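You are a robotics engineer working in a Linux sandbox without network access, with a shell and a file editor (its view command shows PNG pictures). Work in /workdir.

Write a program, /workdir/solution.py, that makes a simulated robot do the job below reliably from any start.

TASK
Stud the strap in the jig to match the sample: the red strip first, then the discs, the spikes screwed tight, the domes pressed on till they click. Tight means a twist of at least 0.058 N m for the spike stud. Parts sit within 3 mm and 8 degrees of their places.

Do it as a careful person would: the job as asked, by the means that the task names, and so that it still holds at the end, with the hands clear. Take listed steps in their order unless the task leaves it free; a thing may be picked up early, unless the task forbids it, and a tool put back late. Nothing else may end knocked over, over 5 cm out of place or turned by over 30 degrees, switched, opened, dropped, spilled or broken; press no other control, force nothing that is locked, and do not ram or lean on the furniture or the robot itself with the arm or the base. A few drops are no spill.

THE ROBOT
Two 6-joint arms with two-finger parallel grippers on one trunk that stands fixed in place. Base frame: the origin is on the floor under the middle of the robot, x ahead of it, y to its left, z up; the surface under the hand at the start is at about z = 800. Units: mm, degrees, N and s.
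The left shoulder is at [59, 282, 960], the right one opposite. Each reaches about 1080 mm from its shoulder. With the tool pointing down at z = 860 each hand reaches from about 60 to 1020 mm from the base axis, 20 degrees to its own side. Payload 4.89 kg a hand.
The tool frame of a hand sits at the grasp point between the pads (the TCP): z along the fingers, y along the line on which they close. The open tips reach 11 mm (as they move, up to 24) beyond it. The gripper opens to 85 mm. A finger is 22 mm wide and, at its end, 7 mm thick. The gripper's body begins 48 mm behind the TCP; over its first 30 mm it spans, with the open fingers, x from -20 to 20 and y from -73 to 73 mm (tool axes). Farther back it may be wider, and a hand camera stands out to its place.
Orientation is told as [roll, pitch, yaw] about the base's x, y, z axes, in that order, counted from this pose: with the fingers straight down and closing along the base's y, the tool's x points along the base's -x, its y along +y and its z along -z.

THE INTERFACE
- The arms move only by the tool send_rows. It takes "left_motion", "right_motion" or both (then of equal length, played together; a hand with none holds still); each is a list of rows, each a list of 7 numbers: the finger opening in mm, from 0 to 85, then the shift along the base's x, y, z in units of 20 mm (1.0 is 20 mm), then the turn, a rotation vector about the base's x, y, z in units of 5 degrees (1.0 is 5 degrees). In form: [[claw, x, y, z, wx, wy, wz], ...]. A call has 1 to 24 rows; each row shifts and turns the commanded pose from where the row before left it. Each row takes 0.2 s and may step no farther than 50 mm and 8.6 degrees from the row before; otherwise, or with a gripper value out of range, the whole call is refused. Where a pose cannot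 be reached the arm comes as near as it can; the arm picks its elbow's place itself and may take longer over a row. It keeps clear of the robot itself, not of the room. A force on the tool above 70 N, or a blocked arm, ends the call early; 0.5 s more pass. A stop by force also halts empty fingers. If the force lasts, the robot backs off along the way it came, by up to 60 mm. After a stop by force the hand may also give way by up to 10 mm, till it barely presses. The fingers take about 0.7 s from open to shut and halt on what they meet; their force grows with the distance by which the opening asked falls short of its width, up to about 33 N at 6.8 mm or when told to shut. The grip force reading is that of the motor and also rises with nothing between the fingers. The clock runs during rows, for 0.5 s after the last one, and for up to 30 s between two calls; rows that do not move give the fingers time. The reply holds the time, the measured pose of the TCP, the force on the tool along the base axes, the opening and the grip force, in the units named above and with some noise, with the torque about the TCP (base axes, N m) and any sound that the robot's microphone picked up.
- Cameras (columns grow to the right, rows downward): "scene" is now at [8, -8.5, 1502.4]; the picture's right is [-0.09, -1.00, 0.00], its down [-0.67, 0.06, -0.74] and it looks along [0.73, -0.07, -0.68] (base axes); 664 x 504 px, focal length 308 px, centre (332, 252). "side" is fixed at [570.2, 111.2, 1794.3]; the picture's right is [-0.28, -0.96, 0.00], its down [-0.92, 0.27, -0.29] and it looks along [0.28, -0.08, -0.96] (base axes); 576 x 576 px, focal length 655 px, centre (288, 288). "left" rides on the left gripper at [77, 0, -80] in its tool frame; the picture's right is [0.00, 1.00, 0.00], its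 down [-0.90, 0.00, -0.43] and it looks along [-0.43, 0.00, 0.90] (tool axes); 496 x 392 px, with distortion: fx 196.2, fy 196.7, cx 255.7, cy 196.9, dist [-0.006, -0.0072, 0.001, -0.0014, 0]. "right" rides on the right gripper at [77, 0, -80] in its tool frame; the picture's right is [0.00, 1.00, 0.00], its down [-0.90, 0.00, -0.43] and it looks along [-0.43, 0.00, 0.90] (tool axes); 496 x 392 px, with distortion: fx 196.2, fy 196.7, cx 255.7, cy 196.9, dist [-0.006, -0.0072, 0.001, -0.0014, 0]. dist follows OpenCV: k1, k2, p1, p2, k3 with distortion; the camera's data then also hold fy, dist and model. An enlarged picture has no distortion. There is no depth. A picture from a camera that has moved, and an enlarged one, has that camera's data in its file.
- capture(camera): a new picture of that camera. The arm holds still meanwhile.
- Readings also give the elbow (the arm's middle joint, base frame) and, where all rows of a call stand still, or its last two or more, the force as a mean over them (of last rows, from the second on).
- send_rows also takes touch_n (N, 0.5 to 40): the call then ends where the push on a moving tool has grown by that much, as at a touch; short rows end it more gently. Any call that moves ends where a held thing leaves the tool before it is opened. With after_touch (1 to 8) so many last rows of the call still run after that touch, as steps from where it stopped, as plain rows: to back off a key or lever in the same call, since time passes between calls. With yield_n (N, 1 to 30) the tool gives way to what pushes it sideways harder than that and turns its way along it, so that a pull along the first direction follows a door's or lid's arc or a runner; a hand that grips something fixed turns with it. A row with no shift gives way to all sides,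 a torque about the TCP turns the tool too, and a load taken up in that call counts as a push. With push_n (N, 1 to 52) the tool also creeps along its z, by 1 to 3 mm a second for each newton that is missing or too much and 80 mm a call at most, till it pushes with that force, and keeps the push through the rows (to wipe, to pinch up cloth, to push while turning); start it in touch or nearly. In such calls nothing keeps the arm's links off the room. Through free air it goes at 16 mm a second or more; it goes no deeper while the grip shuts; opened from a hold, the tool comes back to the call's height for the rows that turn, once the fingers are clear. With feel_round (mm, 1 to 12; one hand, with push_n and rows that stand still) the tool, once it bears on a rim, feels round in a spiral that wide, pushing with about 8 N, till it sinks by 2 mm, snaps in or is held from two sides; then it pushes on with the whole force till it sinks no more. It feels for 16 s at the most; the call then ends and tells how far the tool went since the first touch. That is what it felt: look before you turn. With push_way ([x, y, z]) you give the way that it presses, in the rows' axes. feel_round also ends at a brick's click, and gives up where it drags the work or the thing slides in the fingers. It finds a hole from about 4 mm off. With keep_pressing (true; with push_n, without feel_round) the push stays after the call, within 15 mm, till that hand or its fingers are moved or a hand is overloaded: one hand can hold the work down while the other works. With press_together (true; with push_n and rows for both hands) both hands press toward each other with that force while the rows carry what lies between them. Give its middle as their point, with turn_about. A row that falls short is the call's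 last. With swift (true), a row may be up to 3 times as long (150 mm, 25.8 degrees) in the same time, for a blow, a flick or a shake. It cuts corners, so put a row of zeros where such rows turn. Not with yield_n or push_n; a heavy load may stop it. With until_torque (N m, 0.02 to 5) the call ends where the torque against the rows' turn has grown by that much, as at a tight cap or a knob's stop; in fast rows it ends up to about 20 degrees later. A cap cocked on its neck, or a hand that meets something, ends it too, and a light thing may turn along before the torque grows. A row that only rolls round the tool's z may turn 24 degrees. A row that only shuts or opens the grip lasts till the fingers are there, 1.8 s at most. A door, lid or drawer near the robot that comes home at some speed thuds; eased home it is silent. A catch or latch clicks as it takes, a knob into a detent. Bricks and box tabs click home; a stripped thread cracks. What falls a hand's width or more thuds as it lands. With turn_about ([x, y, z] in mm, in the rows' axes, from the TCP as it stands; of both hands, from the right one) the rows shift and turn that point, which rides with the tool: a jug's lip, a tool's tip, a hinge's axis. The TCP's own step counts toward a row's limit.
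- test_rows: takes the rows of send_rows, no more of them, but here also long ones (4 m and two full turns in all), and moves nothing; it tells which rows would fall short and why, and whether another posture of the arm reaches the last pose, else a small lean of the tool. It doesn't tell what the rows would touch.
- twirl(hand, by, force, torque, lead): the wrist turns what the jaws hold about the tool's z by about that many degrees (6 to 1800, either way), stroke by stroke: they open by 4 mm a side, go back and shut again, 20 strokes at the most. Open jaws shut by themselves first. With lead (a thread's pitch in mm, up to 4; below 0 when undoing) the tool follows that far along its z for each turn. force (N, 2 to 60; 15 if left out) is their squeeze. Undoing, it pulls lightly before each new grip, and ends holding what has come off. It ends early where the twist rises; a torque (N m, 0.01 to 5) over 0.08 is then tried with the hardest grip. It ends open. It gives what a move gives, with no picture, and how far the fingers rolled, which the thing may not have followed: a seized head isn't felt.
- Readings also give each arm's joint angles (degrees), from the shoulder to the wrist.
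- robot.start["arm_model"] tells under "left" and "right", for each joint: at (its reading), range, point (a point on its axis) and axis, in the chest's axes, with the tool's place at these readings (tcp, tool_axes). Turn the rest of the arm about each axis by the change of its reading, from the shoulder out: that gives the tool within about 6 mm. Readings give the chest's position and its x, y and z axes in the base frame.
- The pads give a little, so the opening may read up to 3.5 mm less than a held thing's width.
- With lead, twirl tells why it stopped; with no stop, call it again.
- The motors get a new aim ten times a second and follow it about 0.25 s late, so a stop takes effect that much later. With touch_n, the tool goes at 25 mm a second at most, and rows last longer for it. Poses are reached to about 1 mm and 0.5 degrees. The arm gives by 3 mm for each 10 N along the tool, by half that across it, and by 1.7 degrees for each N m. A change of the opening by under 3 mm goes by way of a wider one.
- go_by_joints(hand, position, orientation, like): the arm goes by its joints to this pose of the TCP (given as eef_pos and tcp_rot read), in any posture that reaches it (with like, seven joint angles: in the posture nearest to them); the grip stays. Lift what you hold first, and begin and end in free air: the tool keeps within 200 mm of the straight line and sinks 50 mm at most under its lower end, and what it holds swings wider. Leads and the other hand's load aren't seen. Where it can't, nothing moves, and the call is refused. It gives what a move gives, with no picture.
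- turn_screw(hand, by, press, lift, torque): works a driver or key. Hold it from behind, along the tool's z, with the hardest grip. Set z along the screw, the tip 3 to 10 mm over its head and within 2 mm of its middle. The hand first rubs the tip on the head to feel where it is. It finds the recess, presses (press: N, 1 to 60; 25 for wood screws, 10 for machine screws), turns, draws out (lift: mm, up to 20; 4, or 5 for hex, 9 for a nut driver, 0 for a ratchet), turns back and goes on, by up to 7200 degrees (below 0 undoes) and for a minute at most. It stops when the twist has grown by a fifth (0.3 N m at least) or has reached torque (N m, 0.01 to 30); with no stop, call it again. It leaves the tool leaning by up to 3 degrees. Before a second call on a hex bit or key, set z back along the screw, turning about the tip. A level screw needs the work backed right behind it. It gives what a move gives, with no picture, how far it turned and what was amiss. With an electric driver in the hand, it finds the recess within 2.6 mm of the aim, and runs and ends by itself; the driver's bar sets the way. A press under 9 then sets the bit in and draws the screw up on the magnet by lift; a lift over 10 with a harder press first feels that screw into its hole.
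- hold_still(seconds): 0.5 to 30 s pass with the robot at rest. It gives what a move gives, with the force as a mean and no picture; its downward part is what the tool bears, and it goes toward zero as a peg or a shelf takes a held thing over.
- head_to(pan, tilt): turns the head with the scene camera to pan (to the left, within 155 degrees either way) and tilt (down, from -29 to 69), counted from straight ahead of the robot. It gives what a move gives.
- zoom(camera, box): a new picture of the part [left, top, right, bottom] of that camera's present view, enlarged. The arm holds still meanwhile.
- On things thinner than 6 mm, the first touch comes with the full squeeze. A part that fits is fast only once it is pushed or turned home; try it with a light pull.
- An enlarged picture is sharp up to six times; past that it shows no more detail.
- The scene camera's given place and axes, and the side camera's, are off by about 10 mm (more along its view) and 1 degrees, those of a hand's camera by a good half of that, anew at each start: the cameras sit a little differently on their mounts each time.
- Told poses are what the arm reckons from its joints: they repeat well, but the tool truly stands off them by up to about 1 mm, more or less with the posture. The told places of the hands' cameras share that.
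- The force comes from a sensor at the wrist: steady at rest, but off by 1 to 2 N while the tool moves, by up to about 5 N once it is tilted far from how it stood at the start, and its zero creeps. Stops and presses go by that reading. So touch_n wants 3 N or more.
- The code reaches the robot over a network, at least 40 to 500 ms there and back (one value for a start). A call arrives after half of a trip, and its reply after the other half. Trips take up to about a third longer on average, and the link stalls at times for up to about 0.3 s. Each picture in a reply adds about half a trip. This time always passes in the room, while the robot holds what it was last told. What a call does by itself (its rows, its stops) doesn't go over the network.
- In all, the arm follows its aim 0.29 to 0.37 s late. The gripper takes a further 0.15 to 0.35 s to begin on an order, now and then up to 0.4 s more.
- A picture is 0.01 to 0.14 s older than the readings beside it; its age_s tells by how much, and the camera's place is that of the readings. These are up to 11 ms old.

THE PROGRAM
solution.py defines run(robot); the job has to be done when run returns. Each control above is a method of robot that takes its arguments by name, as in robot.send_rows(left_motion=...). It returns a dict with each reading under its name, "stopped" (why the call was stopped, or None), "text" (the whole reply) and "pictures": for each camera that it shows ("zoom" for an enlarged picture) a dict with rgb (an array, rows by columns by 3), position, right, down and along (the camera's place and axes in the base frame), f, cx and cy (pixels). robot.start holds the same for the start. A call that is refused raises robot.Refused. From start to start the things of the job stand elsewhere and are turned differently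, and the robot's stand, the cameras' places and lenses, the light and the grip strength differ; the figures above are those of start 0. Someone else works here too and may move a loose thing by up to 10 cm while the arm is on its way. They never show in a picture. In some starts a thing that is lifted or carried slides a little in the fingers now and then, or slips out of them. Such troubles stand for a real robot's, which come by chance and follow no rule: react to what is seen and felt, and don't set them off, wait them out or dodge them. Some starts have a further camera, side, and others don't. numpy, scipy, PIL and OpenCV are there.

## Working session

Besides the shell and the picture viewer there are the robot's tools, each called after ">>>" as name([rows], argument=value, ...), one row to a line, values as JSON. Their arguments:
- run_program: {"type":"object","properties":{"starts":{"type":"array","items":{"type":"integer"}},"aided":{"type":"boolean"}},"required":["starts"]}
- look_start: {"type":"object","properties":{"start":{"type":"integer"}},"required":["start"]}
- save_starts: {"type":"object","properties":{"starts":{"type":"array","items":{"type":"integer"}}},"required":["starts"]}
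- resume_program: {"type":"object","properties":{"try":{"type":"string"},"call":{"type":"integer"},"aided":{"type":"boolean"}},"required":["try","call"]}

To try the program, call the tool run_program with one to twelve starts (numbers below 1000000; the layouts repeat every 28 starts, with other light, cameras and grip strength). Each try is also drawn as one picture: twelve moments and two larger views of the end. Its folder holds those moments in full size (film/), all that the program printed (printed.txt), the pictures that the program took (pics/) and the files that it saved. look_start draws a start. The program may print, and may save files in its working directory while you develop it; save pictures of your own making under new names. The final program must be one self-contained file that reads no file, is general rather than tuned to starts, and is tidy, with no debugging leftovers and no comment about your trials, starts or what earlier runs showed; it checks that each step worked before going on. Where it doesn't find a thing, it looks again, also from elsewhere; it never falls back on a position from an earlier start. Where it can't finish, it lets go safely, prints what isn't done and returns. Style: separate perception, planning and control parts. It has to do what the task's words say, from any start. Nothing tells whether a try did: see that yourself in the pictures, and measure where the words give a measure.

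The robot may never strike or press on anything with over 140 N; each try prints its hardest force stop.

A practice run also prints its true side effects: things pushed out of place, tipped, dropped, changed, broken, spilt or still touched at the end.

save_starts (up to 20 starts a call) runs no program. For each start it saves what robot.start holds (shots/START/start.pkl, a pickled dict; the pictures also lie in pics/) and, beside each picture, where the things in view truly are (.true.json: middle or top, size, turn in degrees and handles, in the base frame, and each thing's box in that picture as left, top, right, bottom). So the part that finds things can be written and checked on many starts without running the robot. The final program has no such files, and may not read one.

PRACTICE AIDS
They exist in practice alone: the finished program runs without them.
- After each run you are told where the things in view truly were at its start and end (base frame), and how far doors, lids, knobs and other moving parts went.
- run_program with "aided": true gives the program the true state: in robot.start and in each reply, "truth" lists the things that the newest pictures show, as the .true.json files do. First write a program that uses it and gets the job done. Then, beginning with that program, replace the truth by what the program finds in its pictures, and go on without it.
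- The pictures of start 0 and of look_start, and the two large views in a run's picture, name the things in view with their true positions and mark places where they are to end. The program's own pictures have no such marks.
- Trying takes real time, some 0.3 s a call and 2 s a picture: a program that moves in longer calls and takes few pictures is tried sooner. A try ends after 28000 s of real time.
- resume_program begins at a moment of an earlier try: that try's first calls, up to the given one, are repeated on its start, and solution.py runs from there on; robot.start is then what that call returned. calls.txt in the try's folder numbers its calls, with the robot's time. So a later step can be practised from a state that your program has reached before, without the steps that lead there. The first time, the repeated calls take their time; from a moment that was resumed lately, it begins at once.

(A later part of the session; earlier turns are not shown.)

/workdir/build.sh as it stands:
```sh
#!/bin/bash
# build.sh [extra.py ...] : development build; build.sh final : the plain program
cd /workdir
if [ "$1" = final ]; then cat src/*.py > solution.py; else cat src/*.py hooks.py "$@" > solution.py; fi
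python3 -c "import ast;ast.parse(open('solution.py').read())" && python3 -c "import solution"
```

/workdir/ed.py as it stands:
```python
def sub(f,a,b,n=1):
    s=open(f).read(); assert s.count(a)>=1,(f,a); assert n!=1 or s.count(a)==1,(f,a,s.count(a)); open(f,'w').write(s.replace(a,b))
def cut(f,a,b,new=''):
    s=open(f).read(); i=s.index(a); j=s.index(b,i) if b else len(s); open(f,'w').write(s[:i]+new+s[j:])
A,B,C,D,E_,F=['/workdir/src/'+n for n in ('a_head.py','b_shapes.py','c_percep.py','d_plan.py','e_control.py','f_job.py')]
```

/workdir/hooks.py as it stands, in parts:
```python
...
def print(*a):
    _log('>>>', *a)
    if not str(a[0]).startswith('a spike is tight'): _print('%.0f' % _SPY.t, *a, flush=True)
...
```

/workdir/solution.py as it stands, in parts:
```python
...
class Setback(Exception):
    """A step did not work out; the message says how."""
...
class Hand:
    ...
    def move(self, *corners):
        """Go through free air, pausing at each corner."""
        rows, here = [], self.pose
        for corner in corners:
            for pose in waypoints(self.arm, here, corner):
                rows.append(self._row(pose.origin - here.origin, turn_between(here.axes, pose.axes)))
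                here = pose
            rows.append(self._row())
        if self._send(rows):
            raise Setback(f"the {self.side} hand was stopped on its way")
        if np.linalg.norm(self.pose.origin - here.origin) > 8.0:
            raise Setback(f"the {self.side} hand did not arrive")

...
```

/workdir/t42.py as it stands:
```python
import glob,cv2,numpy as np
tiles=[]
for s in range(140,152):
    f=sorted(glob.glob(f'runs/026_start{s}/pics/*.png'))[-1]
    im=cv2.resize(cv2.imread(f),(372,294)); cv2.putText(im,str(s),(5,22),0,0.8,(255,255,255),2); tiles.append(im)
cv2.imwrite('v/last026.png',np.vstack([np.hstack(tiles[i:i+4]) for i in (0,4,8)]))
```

View /workdir/v/last026.png

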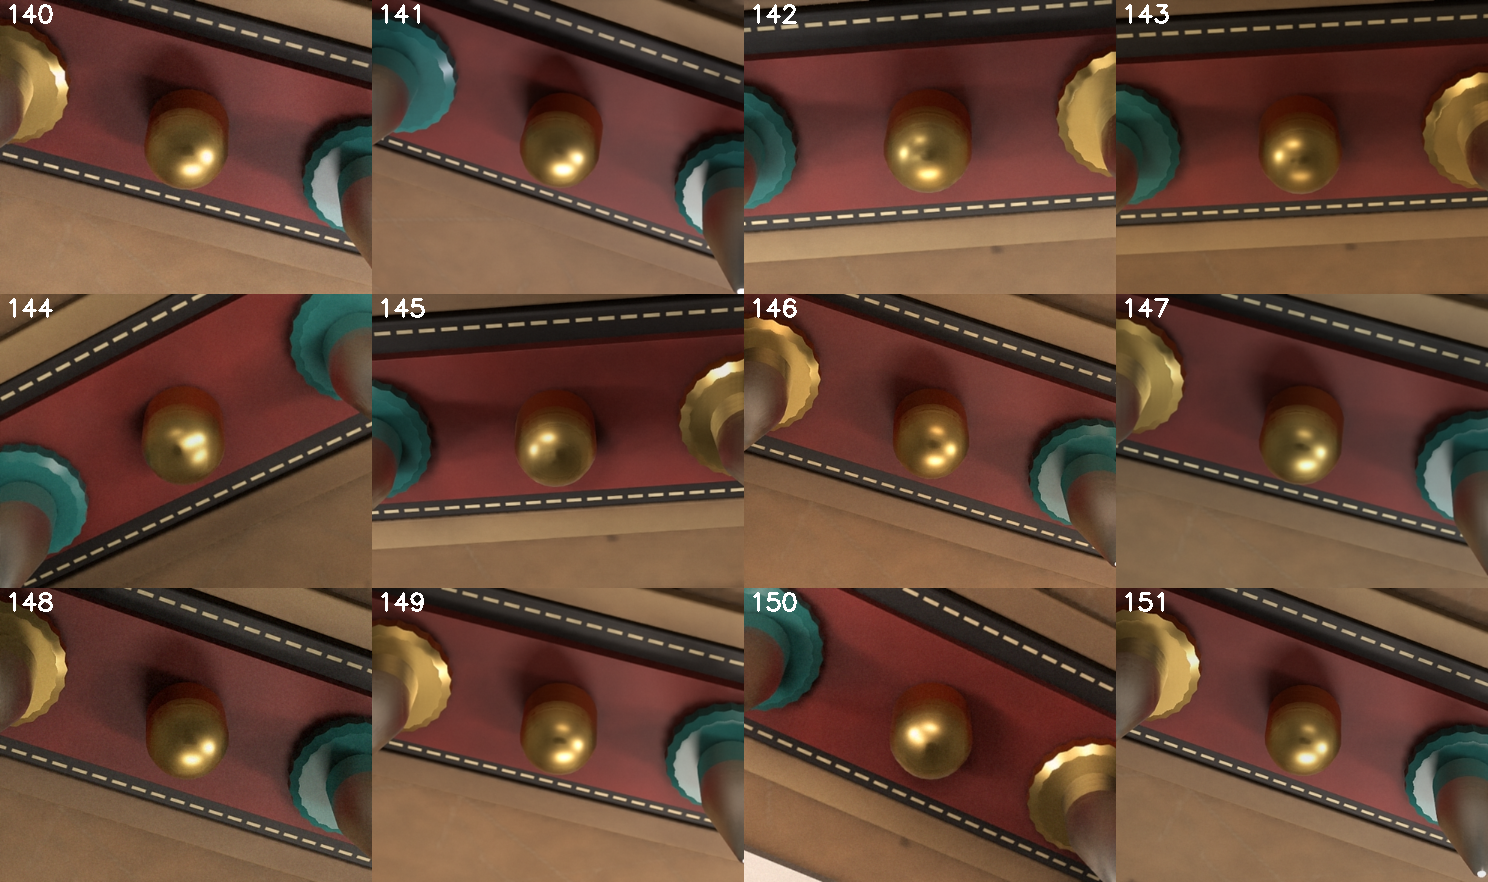

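```bash
cd /workdir && cp -r src src_v6 && python3 - <<'EOF'
from ed import *
sub(E_, """raise Setback(f"the {self.side} hand was stopped on its way")""",
        """raise Setback(f"a move ended early: {self.link.readings['stopped']}")""")
EOF
./build.sh final && python3 chk.py && diff solution.py runs/026_start140/solution.py; grep -nE "open\(|pickle|truth|aided|import " solution.py
```

```text
undefined set()
attrs ['HALF', 'Refused', 'T', 'all', 'any', 'append', 'argmax', 'argmin', 'as_matrix', 'as_rotvec', 'astype', 'clip', 'copy', 'from_euler', 'from_matrix', 'from_rotvec', 'get', 'imag', 'index', 'join', 'max', 'mean', 'min', 'norm', 'prod', 'random', 'real', 'remove', 'reshape', 'solve', 'sort', 'start', 'sum', 'values', 'x']
unused ['__matmul__']
1297c1297
<             raise Setback(f"a move ended early: {self.link.readings['stopped']}")
---
>             raise Setback(f"the {self.side} hand was stopped on its way")
8:import itertools
9:from collections import Counter
10:from dataclasses import dataclass, field
11:from functools import cached_property, lru_cache
13:import cv2
14:import numpy as np
15:from scipy.optimize import least_squares
16:from scipy.spatial.transform import Rotation
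```

>>> run_program(starts=[152,153,154,155,156,157,158,159,160,161,162,163])

```text
start 152: the program ran to its end; ended at 1728 s after 899 calls; force stops 0; side effects: none; picture: runs/027_start152/film.png
truly, at the start (base frame, mm): red leather strip middle [915.0, -90.0, 818.0], turned 90.0 degrees; brass concho disc middle [875.0, -290.0, 819.0], turned -90.0 degrees; teal concho disc middle [875.0, -350.0, 819.0], turned -90.0 degrees; teal concho disc middle [800.0, -290.0, 819.0], turned -90.0 degrees; brass concho disc middle [800.0, -350.0, 819.0], turned -90.0 degrees; spike stud middle [949.0, 131.0, 822.0], turned -129.0 degrees; spike stud middle [747.0, 277.0, 813.0], turned -104.0 degrees; spike stud middle [770.0, 237.0, 813.0], turned -8.0 degrees; spike stud middle [803.0, 122.0, 822.0], turned 48.0 degrees; dome stud middle [862.0, 269.0, 807.0], turned -144.0 degrees; dome stud middle [744.0, 162.0, 816.0], turned 121.0 degrees; dome stud middle [938.0, 60.0, 816.0], turned -100.0 degrees; pocket flap pattern middle [590.0, 379.0, 804.0], turned -90.0 degrees; tape measure middle [576.0, 247.0, 808.0], its own corners [[522.0, 505.0, 812.0], [644.0, -116.0, 816.0], [644.0, -115.0, 800.0], [522.0, 494.0, 800.0]], 50% lying open; pocket facing pattern middle [608.0, 421.0, 802.0], turned -90.0 degrees; waist tab pattern middle [605.0, 422.0, 803.0], turned -90.0 degrees
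truly, at the end (base frame, mm): red leather strip middle [836.0, -93.0, 814.0], turned 90.0 degrees; brass concho disc middle [837.0, 8.0, 818.0], turned -75.0 degrees; teal concho disc middle [836.0, -128.0, 818.0], turned -76.0 degrees; teal concho disc middle [836.0, -60.0, 818.0], turned -76.0 degrees; brass concho disc middle [836.0, -196.0, 818.0], turned -92.0 degrees; spike stud middle [836.0, -127.0, 833.0], turned 65.0 degrees; spike stud middle [837.0, 9.0, 833.0], turned 29.0 degrees; spike stud middle [836.0, -195.0, 833.0], turned 175.0 degrees; spike stud middle [836.0, -59.0, 833.0], turned 51.0 degrees; dome stud middle [837.0, -25.0, 823.0], turned -131.0 degrees; dome stud middle [836.0, -161.0, 823.0], turned 131.0 degrees; dome stud middle [836.0, -93.0, 823.0], turned -152.0 degrees; capped marker middle [420.0, -530.0, 810.0], turned -28.0 degrees; amber ballpoint pen middle [544.0, 522.0, 804.0], turned -7.0 degrees; large cream card middle [427.0, -535.0, 800.0], turned -90.0 degrees; foil wrapped pen middle [541.0, 512.0, 805.0], turned -8.0 degrees
a spike is tight: it stood up to 0.070 N m
a spike is tight: it stood up to 0.070 N m
a spike is tight: it stood up to 0.070 N m
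setback: a spike is no longer where it was
a spike is tight: it stood up to 0.070 N m
setback: a dome is no longer where it was
the strap is studded like the sample

start 153: the program ran to its end; ended at 1094 s after 705 calls; force stops 0; side effects: none; picture: runs/027_start153/film.png
truly, at the start (base frame, mm): red leather strip middle [535.0, 90.0, 818.0], turned -90.0 degrees; brass concho disc middle [575.0, 290.0, 819.0], turned 90.0 degrees; teal concho disc middle [575.0, 350.0, 819.0], turned 90.0 degrees; teal concho disc middle [650.0, 290.0, 819.0], turned 90.0 degrees; brass concho disc middle [650.0, 350.0, 819.0], turned 90.0 degrees; spike stud middle [613.0, -73.0, 822.0], turned 133.0 degrees; spike stud middle [555.0, -214.0, 822.0], turned 160.0 degrees; spike stud middle [575.0, -108.0, 822.0], turned -72.0 degrees; spike stud middle [664.0, -136.0, 822.0], turned -170.0 degrees; dome stud middle [550.0, -267.0, 808.0], turned -43.0 degrees; dome stud middle [697.0, -96.0, 816.0], turned -119.0 degrees; dome stud middle [732.0, -150.0, 816.0], turned 158.0 degrees; waist strap middle [615.0, 90.0, 817.0], turned -90.0 degrees; studding board middle [615.0, 90.0, 810.0], turned -90.0 degrees; blank pattern card middle [533.0, -413.0, 801.0], turned 91.0 degrees; sample card middle [695.0, 90.0, 828.0], turned -90.0 degrees
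truly, at the end (base frame, mm): red leather strip middle [616.0, 91.0, 814.0], turned -90.0 degrees; brass concho disc middle [616.0, -12.0, 818.0], turned 77.0 degrees; teal concho disc middle [615.0, 124.0, 818.0], turned 76.0 degrees; teal concho disc middle [616.0, 56.0, 818.0], turned 65.0 degrees; brass concho disc middle [616.0, 192.0, 818.0], turned 74.0 degrees; spike stud middle [616.0, 124.0, 833.0], turned -6.0 degrees; spike stud middle [616.0, -12.0, 833.0], turned -38.0 degrees; spike stud middle [616.0, 192.0, 833.0], turned 100.0 degrees; spike stud middle [616.0, 56.0, 833.0], turned -6.0 degrees; dome stud middle [616.0, 22.0, 823.0], turned 1.0 degrees; dome stud middle [616.0, 158.0, 823.0], turned -134.0 degrees; dome stud middle [616.0, 90.0, 823.0], turned -171.0 degrees; pen pot middle [550.0, 590.0, 849.0], turned 90.0 degrees; iron pattern weight middle [540.0, 450.0, 824.0], turned 90.0 degrees; iron pattern weight middle [615.0, 495.0, 824.0], turned 90.0 degrees; blank pattern card middle [533.0, -413.0, 801.0], turned 91.0 degrees
a spike is tight: it stood up to 0.070 N m
a spike is tight: it stood up to 0.070 N m
a spike is tight: it stood up to 0.070 N m
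a spike is tight: it stood up to 0.070 N m
the strap is studded like the sample

start 154: the program ran to its end; ended at 1248 s after 798 calls; force stops 0; side effects: none; picture: runs/027_start154/film.png
truly, at the start (base frame, mm): red leather strip middle [485.0, 40.0, 818.0], turned -90.0 degrees; brass concho disc middle [525.0, 240.0, 819.0], turned 90.0 degrees; teal concho disc middle [525.0, 300.0, 819.0], turned 90.0 degrees; teal concho disc middle [600.0, 240.0, 819.0], turned 90.0 degrees; brass concho disc middle [600.0, 300.0, 819.0], turned 90.0 degrees; spike stud middle [679.0, -294.0, 813.0], turned 106.0 degrees; spike stud middle [485.0, -245.0, 822.0], turned 34.0 degrees; spike stud middle [681.0, -187.0, 822.0], turned -31.0 degrees; spike stud middle [530.0, -224.0, 822.0], turned 135.0 degrees; dome stud middle [568.0, -234.0, 816.0], turned 29.0 degrees; dome stud middle [678.0, -133.0, 816.0], turned -87.0 degrees; dome stud middle [495.0, -149.0, 816.0], turned 27.0 degrees; waist strap middle [565.0, 40.0, 817.0], turned -90.0 degrees; studding board middle [565.0, 40.0, 810.0], turned -90.0 degrees; blank pattern card middle [563.0, -465.0, 801.0], turned 90.0 degrees; iron pattern weight middle [490.0, 400.0, 824.0], turned 90.0 degrees
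truly, at the end (base frame, mm): red leather strip middle [564.0, 43.0, 814.0], turned -90.0 degrees; brass concho disc middle [564.0, -59.0, 818.0], turned 45.0 degrees; teal concho disc middle [564.0, 77.0, 818.0], turned 75.0 degrees; teal concho disc middle [564.0, 9.0, 818.0], turned 73.0 degrees; brass concho disc middle [563.0, 145.0, 818.0], turned 73.0 degrees; spike stud middle [564.0, 144.0, 833.0], turned -55.0 degrees; spike stud middle [564.0, -60.0, 833.0], turned -154.0 degrees; spike stud middle [564.0, 76.0, 833.0], turned 130.0 degrees; spike stud middle [564.0, 8.0, 833.0], turned -59.0 degrees; dome stud middle [564.0, -26.0, 823.0], turned 74.0 degrees; dome stud middle [564.0, 110.0, 823.0], turned -132.0 degrees; dome stud middle [564.0, 42.0, 823.0], turned 60.0 degrees; pen pot middle [500.0, 540.0, 849.0], turned 90.0 degrees; iron pattern weight middle [565.0, 445.0, 824.0], turned 90.0 degrees; blank pattern card middle [563.0, -465.0, 801.0], turned 90.0 degrees; iron pattern weight middle [490.0, 400.0, 824.0], turned 90.0 degrees
setback: a move ended early: stopped in row 10 (right hand): the held thing left the tool; the commanded pose is now the measured one
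a spike is tight: it stood up to 0.070 N m
a spike is tight: it stood up to 0.070 N m
setback: a move ended early: stopped in row 8 (right hand): the held thing left the tool; the commanded pose is now the measured one
a spike is tight: it stood up to 0.070 N m
a spike is tight: it stood up to 0.070 N m
the strap is studded like the sample

start 155: the program ran to its end; ended at 1138 s after 719 calls; force stops 0; side effects: none; picture: runs/027_start155/film.png
truly, at the start (base frame, mm): red leather strip middle [915.0, -40.0, 818.0], turned 90.0 degrees; brass concho disc middle [875.0, -240.0, 819.0], turned -90.0 degrees; teal concho disc middle [875.0, -300.0, 819.0], turned -90.0 degrees; teal concho disc middle [800.0, -240.0, 819.0], turned -90.0 degrees; brass concho disc middle [800.0, -300.0, 819.0], turned -90.0 degrees; spike stud middle [844.0, 320.0, 814.0], turned -67.0 degrees; spike stud middle [910.0, 123.0, 822.0], turned 30.0 degrees; spike stud middle [851.0, 272.0, 813.0], turned 139.0 degrees; spike stud middle [777.0, 176.0, 822.0], turned 109.0 degrees; dome stud middle [917.0, 153.0, 816.0], turned -172.0 degrees; dome stud middle [787.0, 230.0, 816.0], turned 97.0 degrees; dome stud middle [679.0, 218.0, 807.0], turned 107.0 degrees; tape measure middle [576.0, 297.0, 808.0], its own corners [[522.0, 555.0, 812.0], [644.0, -66.0, 816.0], [644.0, -65.0, 800.0], [522.0, 544.0, 800.0]], 50% lying open; rubber stamp middle [720.0, -410.0, 839.0], turned -65.0 degrees; pocket flap pattern middle [591.0, 429.0, 804.0], turned -90.0 degrees; pencil middle [550.0, -280.0, 804.0], turned -22.0 degrees
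truly, at the end (base frame, mm): red leather strip middle [834.0, -42.0, 814.0], turned 90.0 degrees; brass concho disc middle [835.0, 60.0, 818.0], turned -75.0 degrees; teal concho disc middle [834.0, -77.0, 818.0], turned -72.0 degrees; teal concho disc middle [834.0, -9.0, 818.0], turned -75.0 degrees; brass concho disc middle [834.0, -145.0, 818.0], turned -76.0 degrees; spike stud middle [835.0, 60.0, 833.0], turned -10.0 degrees; spike stud middle [835.0, -76.0, 833.0], turned 95.0 degrees; spike stud middle [835.0, -144.0, 833.0], turned -50.0 degrees; spike stud middle [835.0, -8.0, 833.0], turned -134.0 degrees; dome stud middle [835.0, -110.0, 823.0], turned -170.0 degrees; dome stud middle [835.0, -42.0, 823.0], turned 143.0 degrees; dome stud middle [835.0, 26.0, 823.0], turned 62.0 degrees; amber ballpoint pen middle [544.0, 572.0, 804.0], turned -7.0 degrees; foil wrapped pen middle [541.0, 562.0, 805.0], turned -8.0 degrees; capped marker middle [420.0, -480.0, 810.0], turned -28.0 degrees; curved wooden ruler middle [620.0, 720.0, 804.0], turned -90.0 degrees
a spike is tight: it stood up to 0.070 N m
a spike is tight: it stood up to 0.070 N m
a spike is tight: it stood up to 0.070 N m
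a spike is tight: it stood up to 0.070 N m
the strap is studded like the sample

start 156: the program ran to its end; ended at 1262 s after 792 calls; force stops 0; side effects: none; picture: runs/027_start156/film.png
truly, at the start (base frame, mm): red leather strip middle [915.0, 10.0, 818.0], turned 90.0 degrees; brass concho disc middle [875.0, -190.0, 819.0], turned -90.0 degrees; teal concho disc middle [875.0, -250.0, 819.0], turned -90.0 degrees; teal concho disc middle [800.0, -190.0, 819.0], turned -90.0 degrees; brass concho disc middle [800.0, -250.0, 819.0], turned -90.0 degrees; spike stud middle [842.0, 218.0, 822.0], turned -34.0 degrees; spike stud middle [791.0, 232.0, 822.0], turned -156.0 degrees; spike stud middle [916.0, 217.0, 822.0], turned -160.0 degrees; spike stud middle [710.0, 339.0, 813.0], turned 105.0 degrees; dome stud middle [907.0, 336.0, 807.0], turned -25.0 degrees; dome stud middle [747.0, 275.0, 816.0], turned 55.0 degrees; dome stud middle [887.0, 206.0, 816.0], turned -91.0 degrees; pencil middle [550.0, -230.0, 804.0], turned -22.0 degrees; eraser middle [600.0, -350.0, 806.0], turned -40.0 degrees; red tie string middle [358.0, -196.0, 801.0]; tape measure middle [576.0, 347.0, 808.0], its own corners [[522.0, 605.0, 812.0], [644.0, -16.0, 816.0], [644.0, -15.0, 800.0], [522.0, 594.0, 800.0]], 50% lying open
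truly, at the end (base frame, mm): red leather strip middle [835.0, 8.0, 814.0], turned 90.0 degrees; brass concho disc middle [835.0, 109.0, 818.0], turned -64.0 degrees; teal concho disc middle [834.0, -27.0, 818.0], turned -75.0 degrees; teal concho disc middle [835.0, 41.0, 818.0], turned -76.0 degrees; brass concho disc middle [834.0, -95.0, 818.0], turned -75.0 degrees; spike stud middle [834.0, -94.0, 833.0], turned 116.0 degrees; spike stud middle [835.0, 110.0, 833.0], turned 1.0 degrees; spike stud middle [834.0, 42.0, 833.0], turned -10.0 degrees; spike stud middle [834.0, -26.0, 833.0], turned -139.0 degrees; dome stud middle [834.0, -60.0, 823.0], turned -11.0 degrees; dome stud middle [835.0, 76.0, 823.0], turned 10.0 degrees; dome stud middle [834.0, 8.0, 823.0], turned -121.0 degrees; foil wrapped pen middle [541.0, 612.0, 805.0], turned -8.0 degrees; amber ballpoint pen middle [544.0, 622.0, 804.0], turned -7.0 degrees; card trimming middle [368.0, 546.0, 800.0], its own corners [[287.0, 630.0, 800.0], [370.0, 533.0, 801.0], [457.0, 471.0, 801.0], [442.0, 489.0, 801.0]], 100% lying open; waist tab pattern middle [605.0, 522.0, 803.0], turned -90.0 degrees
a spike is tight: it stood up to 0.070 N m
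a spike is tight: it stood up to 0.070 N m
a spike is tight: it stood up to 0.070 N m
a spike is tight: it stood up to 0.070 N m
setback: a move ended early: stopped in row 11 (left hand): the held thing left the tool; the commanded pose is now the measured one
the strap is studded like the sample

start 157: the program ran to its end; ended at 1280 s after 805 calls; force stops 0; side effects: none; picture: runs/027_start157/film.png
truly, at the start (base frame, mm): red leather strip middle [485.0, 40.0, 818.0], turned -90.0 degrees; brass concho disc middle [525.0, 240.0, 819.0], turned 90.0 degrees; teal concho disc middle [525.0, 300.0, 819.0], turned 90.0 degrees; teal concho disc middle [600.0, 240.0, 819.0], turned 90.0 degrees; brass concho disc middle [600.0, 300.0, 819.0], turned 90.0 degrees; spike stud middle [543.0, -254.0, 822.0], turned -73.0 degrees; spike stud middle [510.0, -288.0, 806.0], turned -174.0 degrees; spike stud middle [641.0, -210.0, 822.0], turned -152.0 degrees; spike stud middle [589.0, -274.0, 813.0], turned 33.0 degrees; dome stud middle [717.0, -206.0, 807.0], turned -92.0 degrees; dome stud middle [452.0, -264.0, 816.0], turned 154.0 degrees; dome stud middle [505.0, -174.0, 816.0], turned 72.0 degrees; waist strap middle [565.0, 40.0, 817.0], turned -90.0 degrees; studding board middle [565.0, 40.0, 810.0], turned -90.0 degrees; sample card middle [645.0, 40.0, 828.0], turned -90.0 degrees; iron pattern weight middle [490.0, 400.0, 824.0], turned 90.0 degrees
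truly, at the end (base frame, mm): red leather strip middle [567.0, 38.0, 814.0], turned -90.0 degrees; brass concho disc middle [567.0, -63.0, 818.0], turned 43.0 degrees; teal concho disc middle [567.0, 73.0, 818.0], turned 75.0 degrees; teal concho disc middle [567.0, 5.0, 818.0], turned 60.0 degrees; brass concho disc middle [567.0, 140.0, 818.0], turned 74.0 degrees; spike stud middle [566.0, -63.0, 833.0], turned 100.0 degrees; spike stud middle [566.0, 141.0, 833.0], turned -149.0 degrees; spike stud middle [566.0, 5.0, 833.0], turned 14.0 degrees; spike stud middle [566.0, 73.0, 833.0], turned 127.0 degrees; dome stud middle [566.0, 107.0, 823.0], turned 92.0 degrees; dome stud middle [566.0, 39.0, 823.0], turned -146.0 degrees; dome stud middle [566.0, -29.0, 823.0], turned 86.0 degrees; pen pot middle [500.0, 540.0, 849.0], turned 90.0 degrees; iron pattern weight middle [565.0, 445.0, 824.0], turned 90.0 degrees; blank pattern card middle [562.0, -465.0, 801.0], turned 90.0 degrees; iron pattern weight middle [490.0, 400.0, 824.0], turned 90.0 degrees
a spike is tight: it stood up to 0.070 N m
a spike is tight: it stood up to 0.070 N m
a spike is tight: it stood up to 0.070 N m
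a spike is tight: it stood up to 0.070 N m
setback: the dome did not come up with the fingers
setback: a dome is no longer where it was
the strap is studded like the sample

start 158: the program ran to its end; ended at 1161 s after 783 calls; force stops 0; side effects: none; picture: runs/027_start158/film.png
truly, at the start (base frame, mm): red leather strip middle [915.0, -140.0, 818.0], turned 90.0 degrees; brass concho disc middle [875.0, -340.0, 819.0], turned -90.0 degrees; teal concho disc middle [875.0, -400.0, 819.0], turned -90.0 degrees; teal concho disc middle [800.0, -340.0, 819.0], turned -90.0 degrees; brass concho disc middle [800.0, -400.0, 819.0], turned -90.0 degrees; spike stud middle [839.0, 121.0, 822.0], turned 42.0 degrees; spike stud middle [904.0, 30.0, 822.0], turned 124.0 degrees; spike stud middle [651.0, 179.0, 813.0], turned 22.0 degrees; spike stud middle [936.0, 132.0, 822.0], turned -40.0 degrees; dome stud middle [825.0, 161.0, 816.0], turned -40.0 degrees; dome stud middle [807.0, 87.0, 816.0], turned 57.0 degrees; dome stud middle [940.0, 215.0, 807.0], turned -151.0 degrees; pencil middle [550.0, -380.0, 804.0], turned -22.0 degrees; tape measure middle [576.0, 197.0, 808.0], its own corners [[522.0, 455.0, 812.0], [644.0, -166.0, 816.0], [644.0, -165.0, 800.0], [522.0, 444.0, 800.0]], 50% lying open; rubber stamp middle [720.0, -510.0, 839.0], turned -65.0 degrees; eraser middle [600.0, -500.0, 806.0], turned -40.0 degrees
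truly, at the end (base frame, mm): red leather strip middle [835.0, -142.0, 814.0], turned 90.0 degrees; brass concho disc middle [835.0, -40.0, 818.0], turned -75.0 degrees; teal concho disc middle [834.0, -176.0, 818.0], turned -58.0 degrees; teal concho disc middle [834.0, -108.0, 818.0], turned -78.0 degrees; brass concho disc middle [835.0, -245.0, 818.0], turned -75.0 degrees; spike stud middle [835.0, -245.0, 833.0], turned 160.0 degrees; spike stud middle [835.0, -109.0, 833.0], turned -116.0 degrees; spike stud middle [834.0, -41.0, 833.0], turned 139.0 degrees; spike stud middle [835.0, -177.0, 833.0], turned 84.0 degrees; dome stud middle [835.0, -143.0, 823.0], turned -90.0 degrees; dome stud middle [835.0, -211.0, 823.0], turned 72.0 degrees; dome stud middle [834.0, -75.0, 823.0], turned 146.0 degrees; capped marker middle [420.0, -580.0, 810.0], turned -28.0 degrees; large cream card middle [427.0, -585.0, 800.0], turned -90.0 degrees; small cream card middle [417.0, -578.0, 801.0], turned -90.0 degrees; curved wooden ruler middle [620.0, 620.0, 804.0], turned -90.0 degrees
a spike is tight: it stood up to 0.070 N m
a spike is tight: it stood up to 0.070 N m
a spike is tight: it stood up to 0.070 N m
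setback: the spike slipped out
a spike is tight: it stood up to 0.070 N m
the strap is studded like the sample

start 159: the program ran to its end; ended at 1050 s after 716 calls; force stops 0; side effects: none; picture: runs/027_start159/film.png
truly, at the start (base frame, mm): red leather strip middle [915.0, 60.0, 818.0], turned 90.0 degrees; brass concho disc middle [875.0, -140.0, 819.0], turned -90.0 degrees; teal concho disc middle [875.0, -200.0, 819.0], turned -90.0 degrees; teal concho disc middle [800.0, -140.0, 819.0], turned -90.0 degrees; brass concho disc middle [800.0, -200.0, 819.0], turned -90.0 degrees; spike stud middle [882.0, 228.0, 822.0], turned -2.0 degrees; spike stud middle [674.0, 339.0, 813.0], turned 84.0 degrees; spike stud middle [880.0, 146.0, 822.0], turned 173.0 degrees; spike stud middle [848.0, 261.0, 822.0], turned -68.0 degrees; dome stud middle [901.0, 348.0, 816.0], turned -89.0 degrees; dome stud middle [888.0, 392.0, 807.0], turned 103.0 degrees; dome stud middle [936.0, 337.0, 816.0], turned -107.0 degrees; pencil middle [550.0, -180.0, 804.0], turned -22.0 degrees; tape measure middle [576.0, 397.0, 808.0], its own corners [[522.0, 655.0, 812.0], [644.0, 34.0, 816.0], [644.0, 35.0, 800.0], [522.0, 644.0, 800.0]], 50% lying open; eraser middle [600.0, -300.0, 806.0], turned -40.0 degrees; red tie string middle [358.0, -146.0, 801.0]
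truly, at the end (base frame, mm): red leather strip middle [834.0, 57.0, 814.0], turned 89.0 degrees; brass concho disc middle [835.0, 159.0, 818.0], turned -65.0 degrees; teal concho disc middle [833.0, 23.0, 818.0], turned -77.0 degrees; teal concho disc middle [834.0, 91.0, 818.0], turned -82.0 degrees; brass concho disc middle [834.0, -44.0, 818.0], turned -75.0 degrees; spike stud middle [834.0, 24.0, 833.0], turned 72.0 degrees; spike stud middle [835.0, 160.0, 833.0], turned -137.0 degrees; spike stud middle [834.0, -44.0, 833.0], turned -60.0 degrees; spike stud middle [834.0, 92.0, 833.0], turned 69.0 degrees; dome stud middle [835.0, 126.0, 823.0], turned -134.0 degrees; dome stud middle [834.0, 58.0, 823.0], turned 13.0 degrees; dome stud middle [834.0, -10.0, 823.0], turned -151.0 degrees; foil wrapped pen middle [541.0, 662.0, 805.0], turned -8.0 degrees; amber ballpoint pen middle [544.0, 672.0, 804.0], turned -7.0 degrees; card trimming middle [368.0, 596.0, 800.0], its own corners [[287.0, 680.0, 800.0], [370.0, 583.0, 801.0], [457.0, 521.0, 801.0], [442.0, 539.0, 801.0]], 100% lying open; waist tab pattern middle [605.0, 572.0, 803.0], turned -90.0 degrees
a spike is tight: it stood up to 0.070 N m
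a spike is tight: it stood up to 0.070 N m
a spike is tight: it stood up to 0.070 N m
a spike is tight: it stood up to 0.070 N m
the strap is studded like the sample

start 160: the program ran to its end; ended at 1272 s after 743 calls; force stops 0; side effects: none; picture: runs/027_start160/film.png
truly, at the start (base frame, mm): red leather strip middle [915.0, -40.0, 818.0], turned 90.0 degrees; brass concho disc middle [875.0, -240.0, 819.0], turned -90.0 degrees; teal concho disc middle [875.0, -300.0, 819.0], turned -90.0 degrees; teal concho disc middle [800.0, -240.0, 819.0], turned -90.0 degrees; brass concho disc middle [800.0, -300.0, 819.0], turned -90.0 degrees; spike stud middle [946.0, 293.0, 806.0], turned -177.0 degrees; spike stud middle [811.0, 283.0, 813.0], turned -42.0 degrees; spike stud middle [858.0, 127.0, 822.0], turned -73.0 degrees; spike stud middle [906.0, 162.0, 822.0], turned 147.0 degrees; dome stud middle [941.0, 322.0, 807.0], turned 90.0 degrees; dome stud middle [787.0, 221.0, 816.0], turned 139.0 degrees; dome stud middle [710.0, 286.0, 807.0], turned 1.0 degrees; tape measure middle [576.0, 297.0, 808.0], its own corners [[522.0, 555.0, 812.0], [644.0, -66.0, 816.0], [644.0, -65.0, 800.0], [522.0, 544.0, 800.0]], 50% lying open; pencil middle [550.0, -280.0, 804.0], turned -22.0 degrees; white armhole pattern middle [365.0, 97.0, 800.0], turned -90.0 degrees; eraser middle [600.0, -400.0, 806.0], turned -40.0 degrees
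truly, at the end (base frame, mm): red leather strip middle [836.0, -38.0, 814.0], turned 90.0 degrees; brass concho disc middle [835.0, 65.0, 818.0], turned -75.0 degrees; teal concho disc middle [835.0, -72.0, 818.0], turned -76.0 degrees; teal concho disc middle [835.0, -4.0, 818.0], turned -76.0 degrees; brass concho disc middle [836.0, -139.0, 818.0], turned -77.0 degrees; spike stud middle [835.0, -72.0, 833.0], turned -130.0 degrees; spike stud middle [835.0, -4.0, 833.0], turned -176.0 degrees; spike stud middle [836.0, -140.0, 833.0], turned 18.0 degrees; spike stud middle [835.0, 64.0, 833.0], turned -57.0 degrees; dome stud middle [835.0, 30.0, 823.0], turned 0.0 degrees; dome stud middle [835.0, -106.0, 823.0], turned 95.0 degrees; dome stud middle [835.0, -38.0, 823.0], turned -14.0 degrees; amber ballpoint pen middle [544.0, 572.0, 804.0], turned -7.0 degrees; foil wrapped pen middle [541.0, 562.0, 805.0], turned -8.0 degrees; capped marker middle [420.0, -480.0, 810.0], turned -28.0 degrees; curved wooden ruler middle [620.0, 720.0, 804.0], turned -90.0 degrees
a spike is tight: it stood up to 0.070 N m
a spike is tight: it stood up to 0.070 N m
a spike is tight: it stood up to 0.070 N m
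a spike is tight: it stood up to 0.070 N m
the strap is studded like the sample

start 161: the program ran to its end; ended at 1295 s after 770 calls; force stops 0; side effects: none; picture: runs/027_start161/film.png
truly, at the start (base frame, mm): red leather strip middle [915.0, 10.0, 818.0], turned 90.0 degrees; brass concho disc middle [875.0, -190.0, 819.0], turned -90.0 degrees; teal concho disc middle [875.0, -250.0, 819.0], turned -90.0 degrees; teal concho disc middle [800.0, -190.0, 819.0], turned -90.0 degrees; brass concho disc middle [800.0, -250.0, 819.0], turned -90.0 degrees; spike stud middle [799.0, 337.0, 813.0], turned -115.0 degrees; spike stud middle [933.0, 261.0, 822.0], turned -93.0 degrees; spike stud middle [934.0, 159.0, 822.0], turned 104.0 degrees; spike stud middle [751.0, 302.0, 822.0], turned 136.0 degrees; dome stud middle [938.0, 393.0, 808.0], turned -162.0 degrees; dome stud middle [860.0, 239.0, 816.0], turned -104.0 degrees; dome stud middle [945.0, 333.0, 807.0], turned -66.0 degrees; tape measure middle [576.0, 347.0, 808.0], its own corners [[521.0, 605.0, 812.0], [644.0, -16.0, 816.0], [644.0, -15.0, 800.0], [522.0, 594.0, 800.0]], 50% lying open; pencil middle [550.0, -230.0, 804.0], turned -22.0 degrees; jacket picture sheet middle [446.0, 447.0, 800.0], its own corners [[302.0, 501.0, 800.0], [375.0, 309.0, 800.0], [590.0, 393.0, 800.0], [517.0, 584.0, 800.0]], 100% lying open; pocket flap pattern middle [590.0, 479.0, 804.0], turned -90.0 degrees
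truly, at the end (base frame, mm): red leather strip middle [833.0, 8.0, 814.0], turned 90.0 degrees; brass concho disc middle [833.0, 111.0, 818.0], turned -60.0 degrees; teal concho disc middle [833.0, -26.0, 818.0], turned -75.0 degrees; teal concho disc middle [833.0, 42.0, 818.0], turned -75.0 degrees; brass concho disc middle [833.0, -94.0, 818.0], turned -74.0 degrees; spike stud middle [833.0, -25.0, 833.0], turned -67.0 degrees; spike stud middle [833.0, 43.0, 833.0], turned 39.0 degrees; spike stud middle [833.0, -93.0, 833.0], turned -124.0 degrees; spike stud middle [833.0, 111.0, 833.0], turned -89.0 degrees; dome stud middle [833.0, 77.0, 823.0], turned 137.0 degrees; dome stud middle [833.0, 9.0, 823.0], turned -164.0 degrees; dome stud middle [833.0, -59.0, 823.0], turned -66.0 degrees; foil wrapped pen middle [541.0, 612.0, 805.0], turned -8.0 degrees; amber ballpoint pen middle [544.0, 622.0, 804.0], turned -7.0 degrees; card trimming middle [368.0, 546.0, 800.0], its own corners [[287.0, 630.0, 800.0], [370.0, 533.0, 801.0], [457.0, 471.0, 801.0], [442.0, 489.0, 801.0]], 100% lying open; waist tab pattern middle [605.0, 522.0, 803.0], turned -90.0 degrees
a spike is tight: it stood up to 0.070 N m
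a spike is tight: it stood up to 0.070 N m
a spike is tight: it stood up to 0.070 N m
a spike is tight: it stood up to 0.070 N m
the strap is studded like the sample

start 162: the program ran to its end; ended at 1452 s after 953 calls; force stops 0; side effects: none; picture: runs/027_start162/film.png
truly, at the start (base frame, mm): red leather strip middle [915.0, 10.0, 818.0], turned 90.0 degrees; brass concho disc middle [875.0, -190.0, 819.0], turned -90.0 degrees; teal concho disc middle [875.0, -250.0, 819.0], turned -90.0 degrees; teal concho disc middle [800.0, -190.0, 819.0], turned -90.0 degrees; brass concho disc middle [800.0, -250.0, 819.0], turned -90.0 degrees; spike stud middle [831.0, 224.0, 822.0], turned -166.0 degrees; spike stud middle [791.0, 182.0, 822.0], turned -115.0 degrees; spike stud middle [882.0, 214.0, 822.0], turned 145.0 degrees; spike stud middle [808.0, 403.0, 814.0], turned -101.0 degrees; dome stud middle [890.0, 165.0, 816.0], turned 168.0 degrees; dome stud middle [758.0, 343.0, 807.0], turned 18.0 degrees; dome stud middle [728.0, 304.0, 816.0], turned 68.0 degrees; tape measure middle [576.0, 347.0, 808.0], its own corners [[521.0, 605.0, 812.0], [644.0, -16.0, 816.0], [644.0, -15.0, 800.0], [522.0, 594.0, 800.0]], 50% lying open; pencil middle [550.0, -230.0, 804.0], turned -22.0 degrees; pocket flap pattern middle [590.0, 479.0, 804.0], turned -90.0 degrees; pocket facing pattern middle [608.0, 521.0, 802.0], turned -90.0 degrees
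truly, at the end (base frame, mm): red leather strip middle [837.0, 10.0, 814.0], turned 90.0 degrees; brass concho disc middle [838.0, 111.0, 818.0], turned -62.0 degrees; teal concho disc middle [837.0, -25.0, 818.0], turned -76.0 degrees; teal concho disc middle [837.0, 43.0, 818.0], turned -76.0 degrees; brass concho disc middle [837.0, -93.0, 818.0], turned -76.0 degrees; spike stud middle [837.0, -25.0, 833.0], turned -50.0 degrees; spike stud middle [837.0, -93.0, 833.0], turned 5.0 degrees; spike stud middle [837.0, 43.0, 833.0], turned -91.0 degrees; spike stud middle [837.0, 111.0, 833.0], turned 15.0 degrees; dome stud middle [837.0, 77.0, 823.0], turned 138.0 degrees; dome stud middle [837.0, 9.0, 823.0], turned 45.0 degrees; dome stud middle [837.0, -59.0, 823.0], turned 26.0 degrees; foil wrapped pen middle [541.0, 612.0, 805.0], turned -8.0 degrees; amber ballpoint pen middle [544.0, 622.0, 804.0], turned -7.0 degrees; card trimming middle [368.0, 546.0, 800.0], its own corners [[287.0, 630.0, 800.0], [370.0, 533.0, 801.0], [457.0, 471.0, 801.0], [442.0, 489.0, 801.0]], 100% lying open; waist tab pattern middle [605.0, 522.0, 803.0], turned -90.0 degrees
a spike is tight: it stood up to 0.070 N m
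a spike is tight: it stood up to 0.070 N m
a spike is tight: it stood up to 0.070 N m
a spike is tight: it stood up to 0.070 N m
the strap is studded like the sample

start 163: the program ran to its end; ended at 1220 s after 761 calls; force stops 0; side effects: none; picture: runs/027_start163/film.png
truly, at the start (base frame, mm): red leather strip middle [535.0, 90.0, 818.0], turned -90.0 degrees; brass concho disc middle [575.0, 290.0, 819.0], turned 90.0 degrees; teal concho disc middle [575.0, 350.0, 819.0], turned 90.0 degrees; teal concho disc middle [650.0, 290.0, 819.0], turned 90.0 degrees; brass concho disc middle [650.0, 350.0, 819.0], turned 90.0 degrees; spike stud middle [507.0, -68.0, 822.0], turned -65.0 degrees; spike stud middle [515.0, -168.0, 822.0], turned 68.0 degrees; spike stud middle [757.0, -175.0, 805.0], turned 115.0 degrees; spike stud middle [642.0, -78.0, 822.0], turned 93.0 degrees; dome stud middle [568.0, -242.0, 808.0], turned -15.0 degrees; dome stud middle [583.0, -108.0, 816.0], turned 84.0 degrees; dome stud middle [641.0, -198.0, 816.0], turned 41.0 degrees; iron pattern weight middle [540.0, 450.0, 824.0], turned 90.0 degrees; waist strap middle [615.0, 90.0, 817.0], turned -90.0 degrees; studding board middle [615.0, 90.0, 810.0], turned -90.0 degrees; blank pattern card middle [564.0, -411.0, 801.0], turned 98.0 degrees
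truly, at the end (base frame, mm): red leather strip middle [616.0, 88.0, 814.0], turned -90.0 degrees; brass concho disc middle [614.0, -14.0, 818.0], turned 73.0 degrees; teal concho disc middle [615.0, 122.0, 818.0], turned 75.0 degrees; teal concho disc middle [616.0, 54.0, 818.0], turned 72.0 degrees; brass concho disc middle [616.0, 190.0, 818.0], turned 74.0 degrees; spike stud middle [615.0, 191.0, 833.0], turned 107.0 degrees; spike stud middle [615.0, -13.0, 833.0], turned -131.0 degrees; spike stud middle [615.0, 55.0, 833.0], turned 139.0 degrees; spike stud middle [615.0, 123.0, 833.0], turned -120.0 degrees; dome stud middle [615.0, 157.0, 823.0], turned 45.0 degrees; dome stud middle [615.0, 89.0, 823.0], turned 68.0 degrees; dome stud middle [615.0, 21.0, 823.0], turned 71.0 degrees; pen pot middle [550.0, 590.0, 849.0], turned 90.0 degrees; iron pattern weight middle [540.0, 450.0, 824.0], turned 90.0 degrees; iron pattern weight middle [615.0, 495.0, 824.0], turned 90.0 degrees; blank pattern card middle [564.0, -412.0, 801.0], turned 98.0 degrees
a spike is tight: it stood up to 0.070 N m
a spike is tight: it stood up to 0.070 N m
a spike is tight: it stood up to 0.070 N m
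a spike is tight: it stood up to 0.070 N m
the strap is studded like the sample
```

```bash
cd /workdir && sed -e 's/range(140,152)/range(152,164)/; s/026/027/g' t42.py > t43.py && python3 t43.py && for d in runs/027_start*; do cmp -s $d/solution.py solution.py || echo "differs $d"; done; grep -c "not done" runs/027_start*/printed.txt | cut -d: -f2 | tr '\n' ' '; grep -niE "trial|start [0-9]|debug|todo|earlier run" solution.py; python3 -c "import solution; print('imports')"
```

```text
0 0 0 0 0 0 0 0 0 0 0 0 imports
```

View /workdir/v/last027.png

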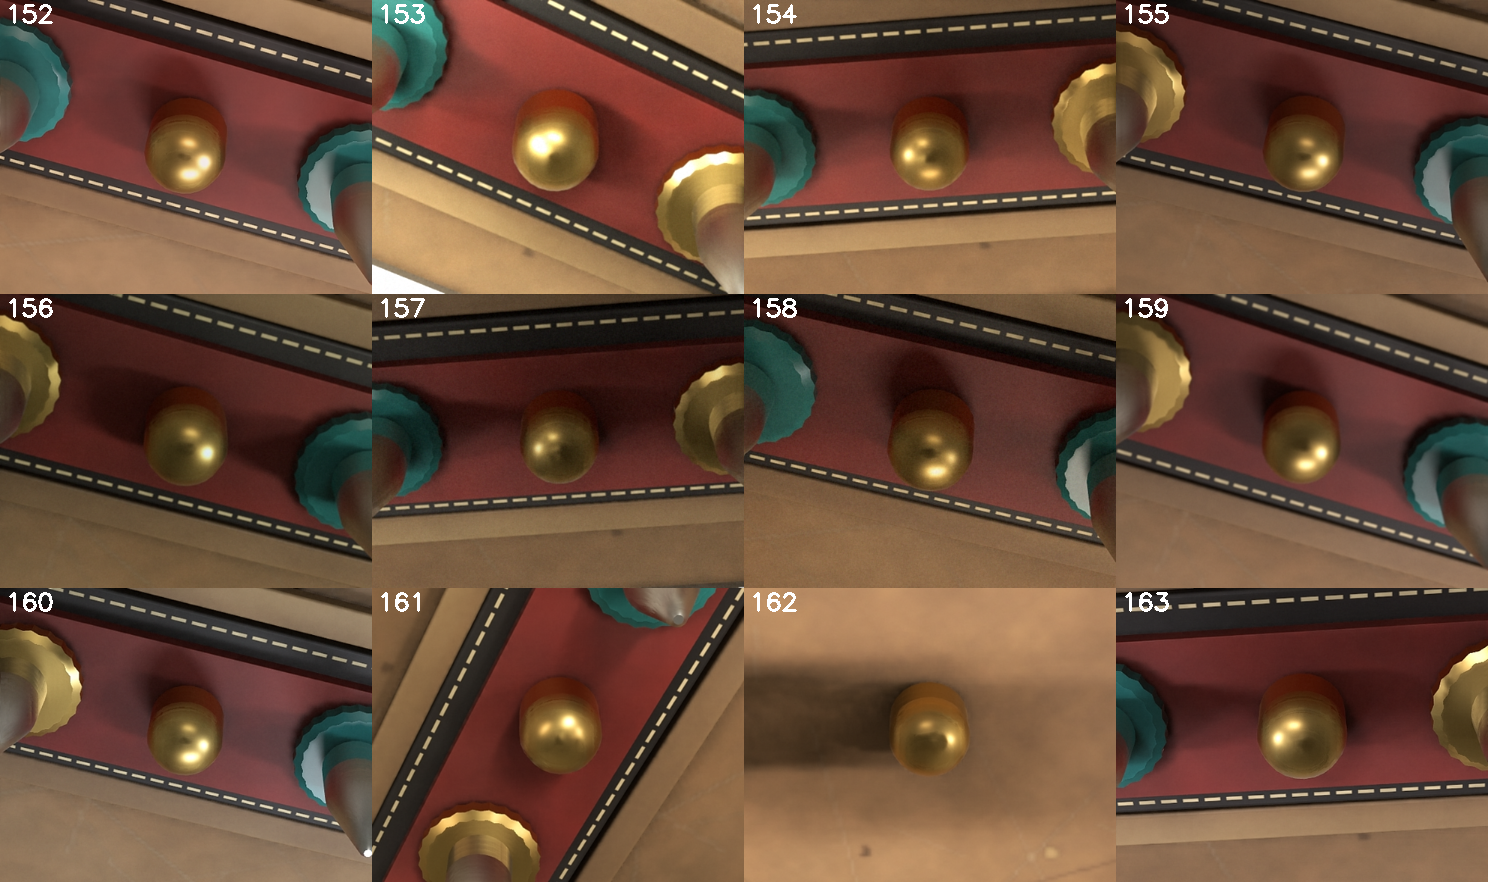

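View /workdir/runs/027_start154/film.png

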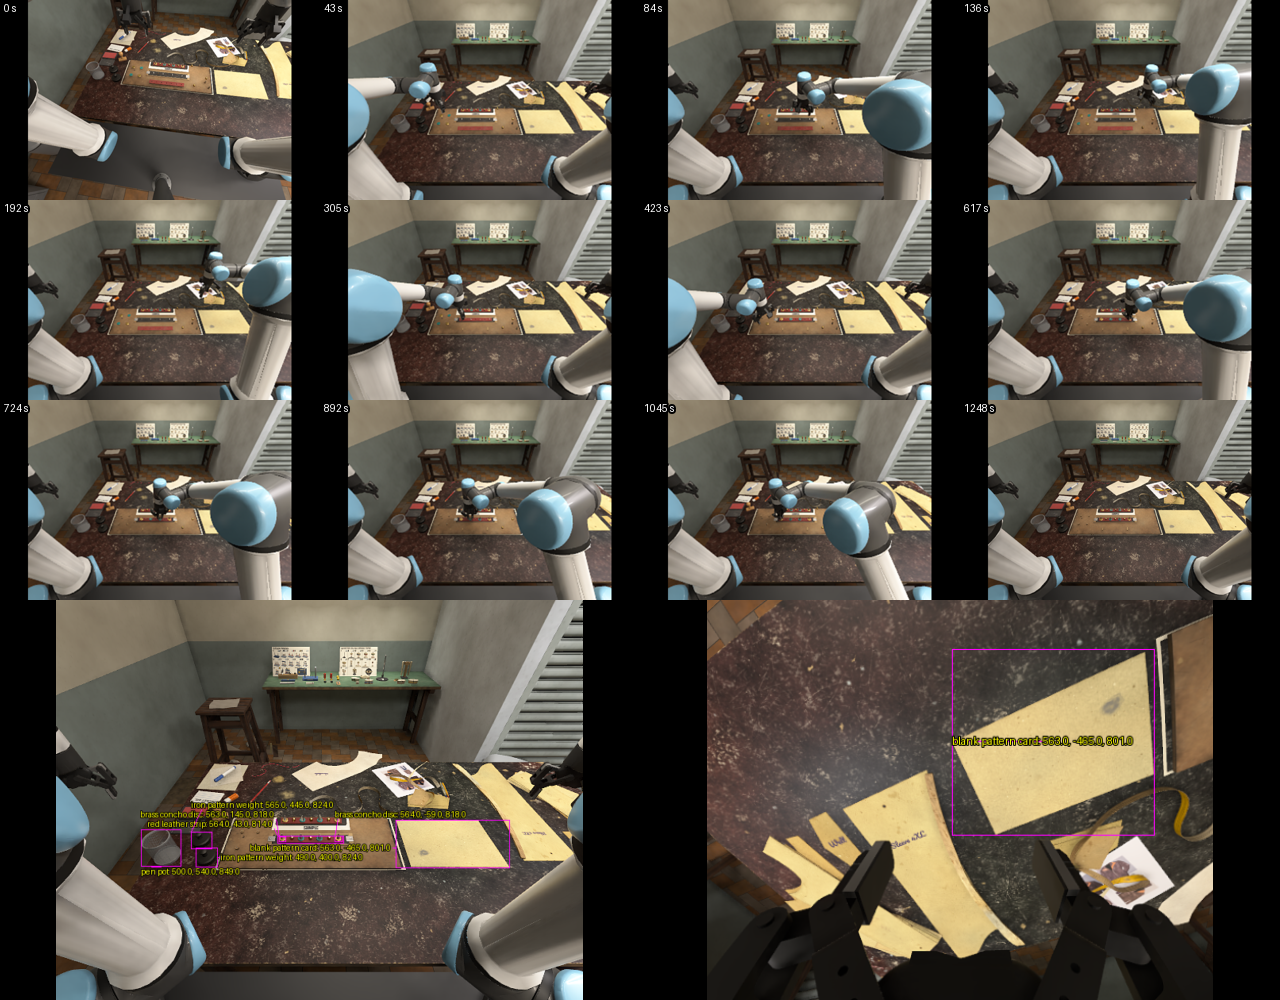

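```bash
cd /workdir && for s in 161 162 152; do d=runs/027_start$s; echo "$s: saved $(ls $d/pics/*.png | wc -l), last $(ls $d/pics/*.png | tail -1), picture calls $(grep -cE 'zoom|capture' $d/calls.txt)"; done; tail -32 runs/027_start162/calls.txt | tr '\n' ';'; python3 - <<'EOF'
import cv2,glob
f=sorted(glob.glob('/workdir/runs/027_start162/film/*.png'))[-1]; im=cv2.imread(f); print(); print(f, im.shape)
cv2.imwrite('/workdir/v/end162.png', cv2.resize(im[195:275,215:435],None,fx=6,fy=6,interpolation=cv2.INTER_CUBIC))
EOF
```

```text
161: saved 226, last runs/027_start161/pics/830_zoom.png, picture calls 222
162: saved 310, last runs/027_start162/pics/999_zoom.png, picture calls 306
152: saved 253, last runs/027_start152/pics/967_zoom.png, picture calls 249
922 1403.7 s zoom;923 1405.4 s send_rows;924 1405.6 s zoom;925 1407.3 s send_rows;926 1407.4 s zoom;927 1410.9 s send_rows;928 1411.1 s zoom;929 1412.8 s send_rows;930 1412.9 s zoom;931 1414.6 s send_rows;932 1414.8 s zoom;933 1417.6 s send_rows;934 1417.7 s zoom;935 1419.4 s send_rows;936 1419.6 s zoom;937 1421.3 s send_rows;938 1421.5 s zoom;939 1424.6 s send_rows;940 1426.4 s send_rows;941 1428.2 s send_rows;942 1429.7 s send_rows;943 1431.5 s send_rows;944 1434.9 s send_rows;945 1437.9 s send_rows;946 1439.5 s send_rows;947 1440.7 s send_rows;948 1442.1 s send_rows;949 1443.7 s send_rows;950 1443.9 s zoom;951 1445.8 s send_rows;952 1445.9 s zoom;953 1451.7 s send_rows;
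/workdir/runs/027_start162/film/11_1452s.png (400, 640, 3)
```

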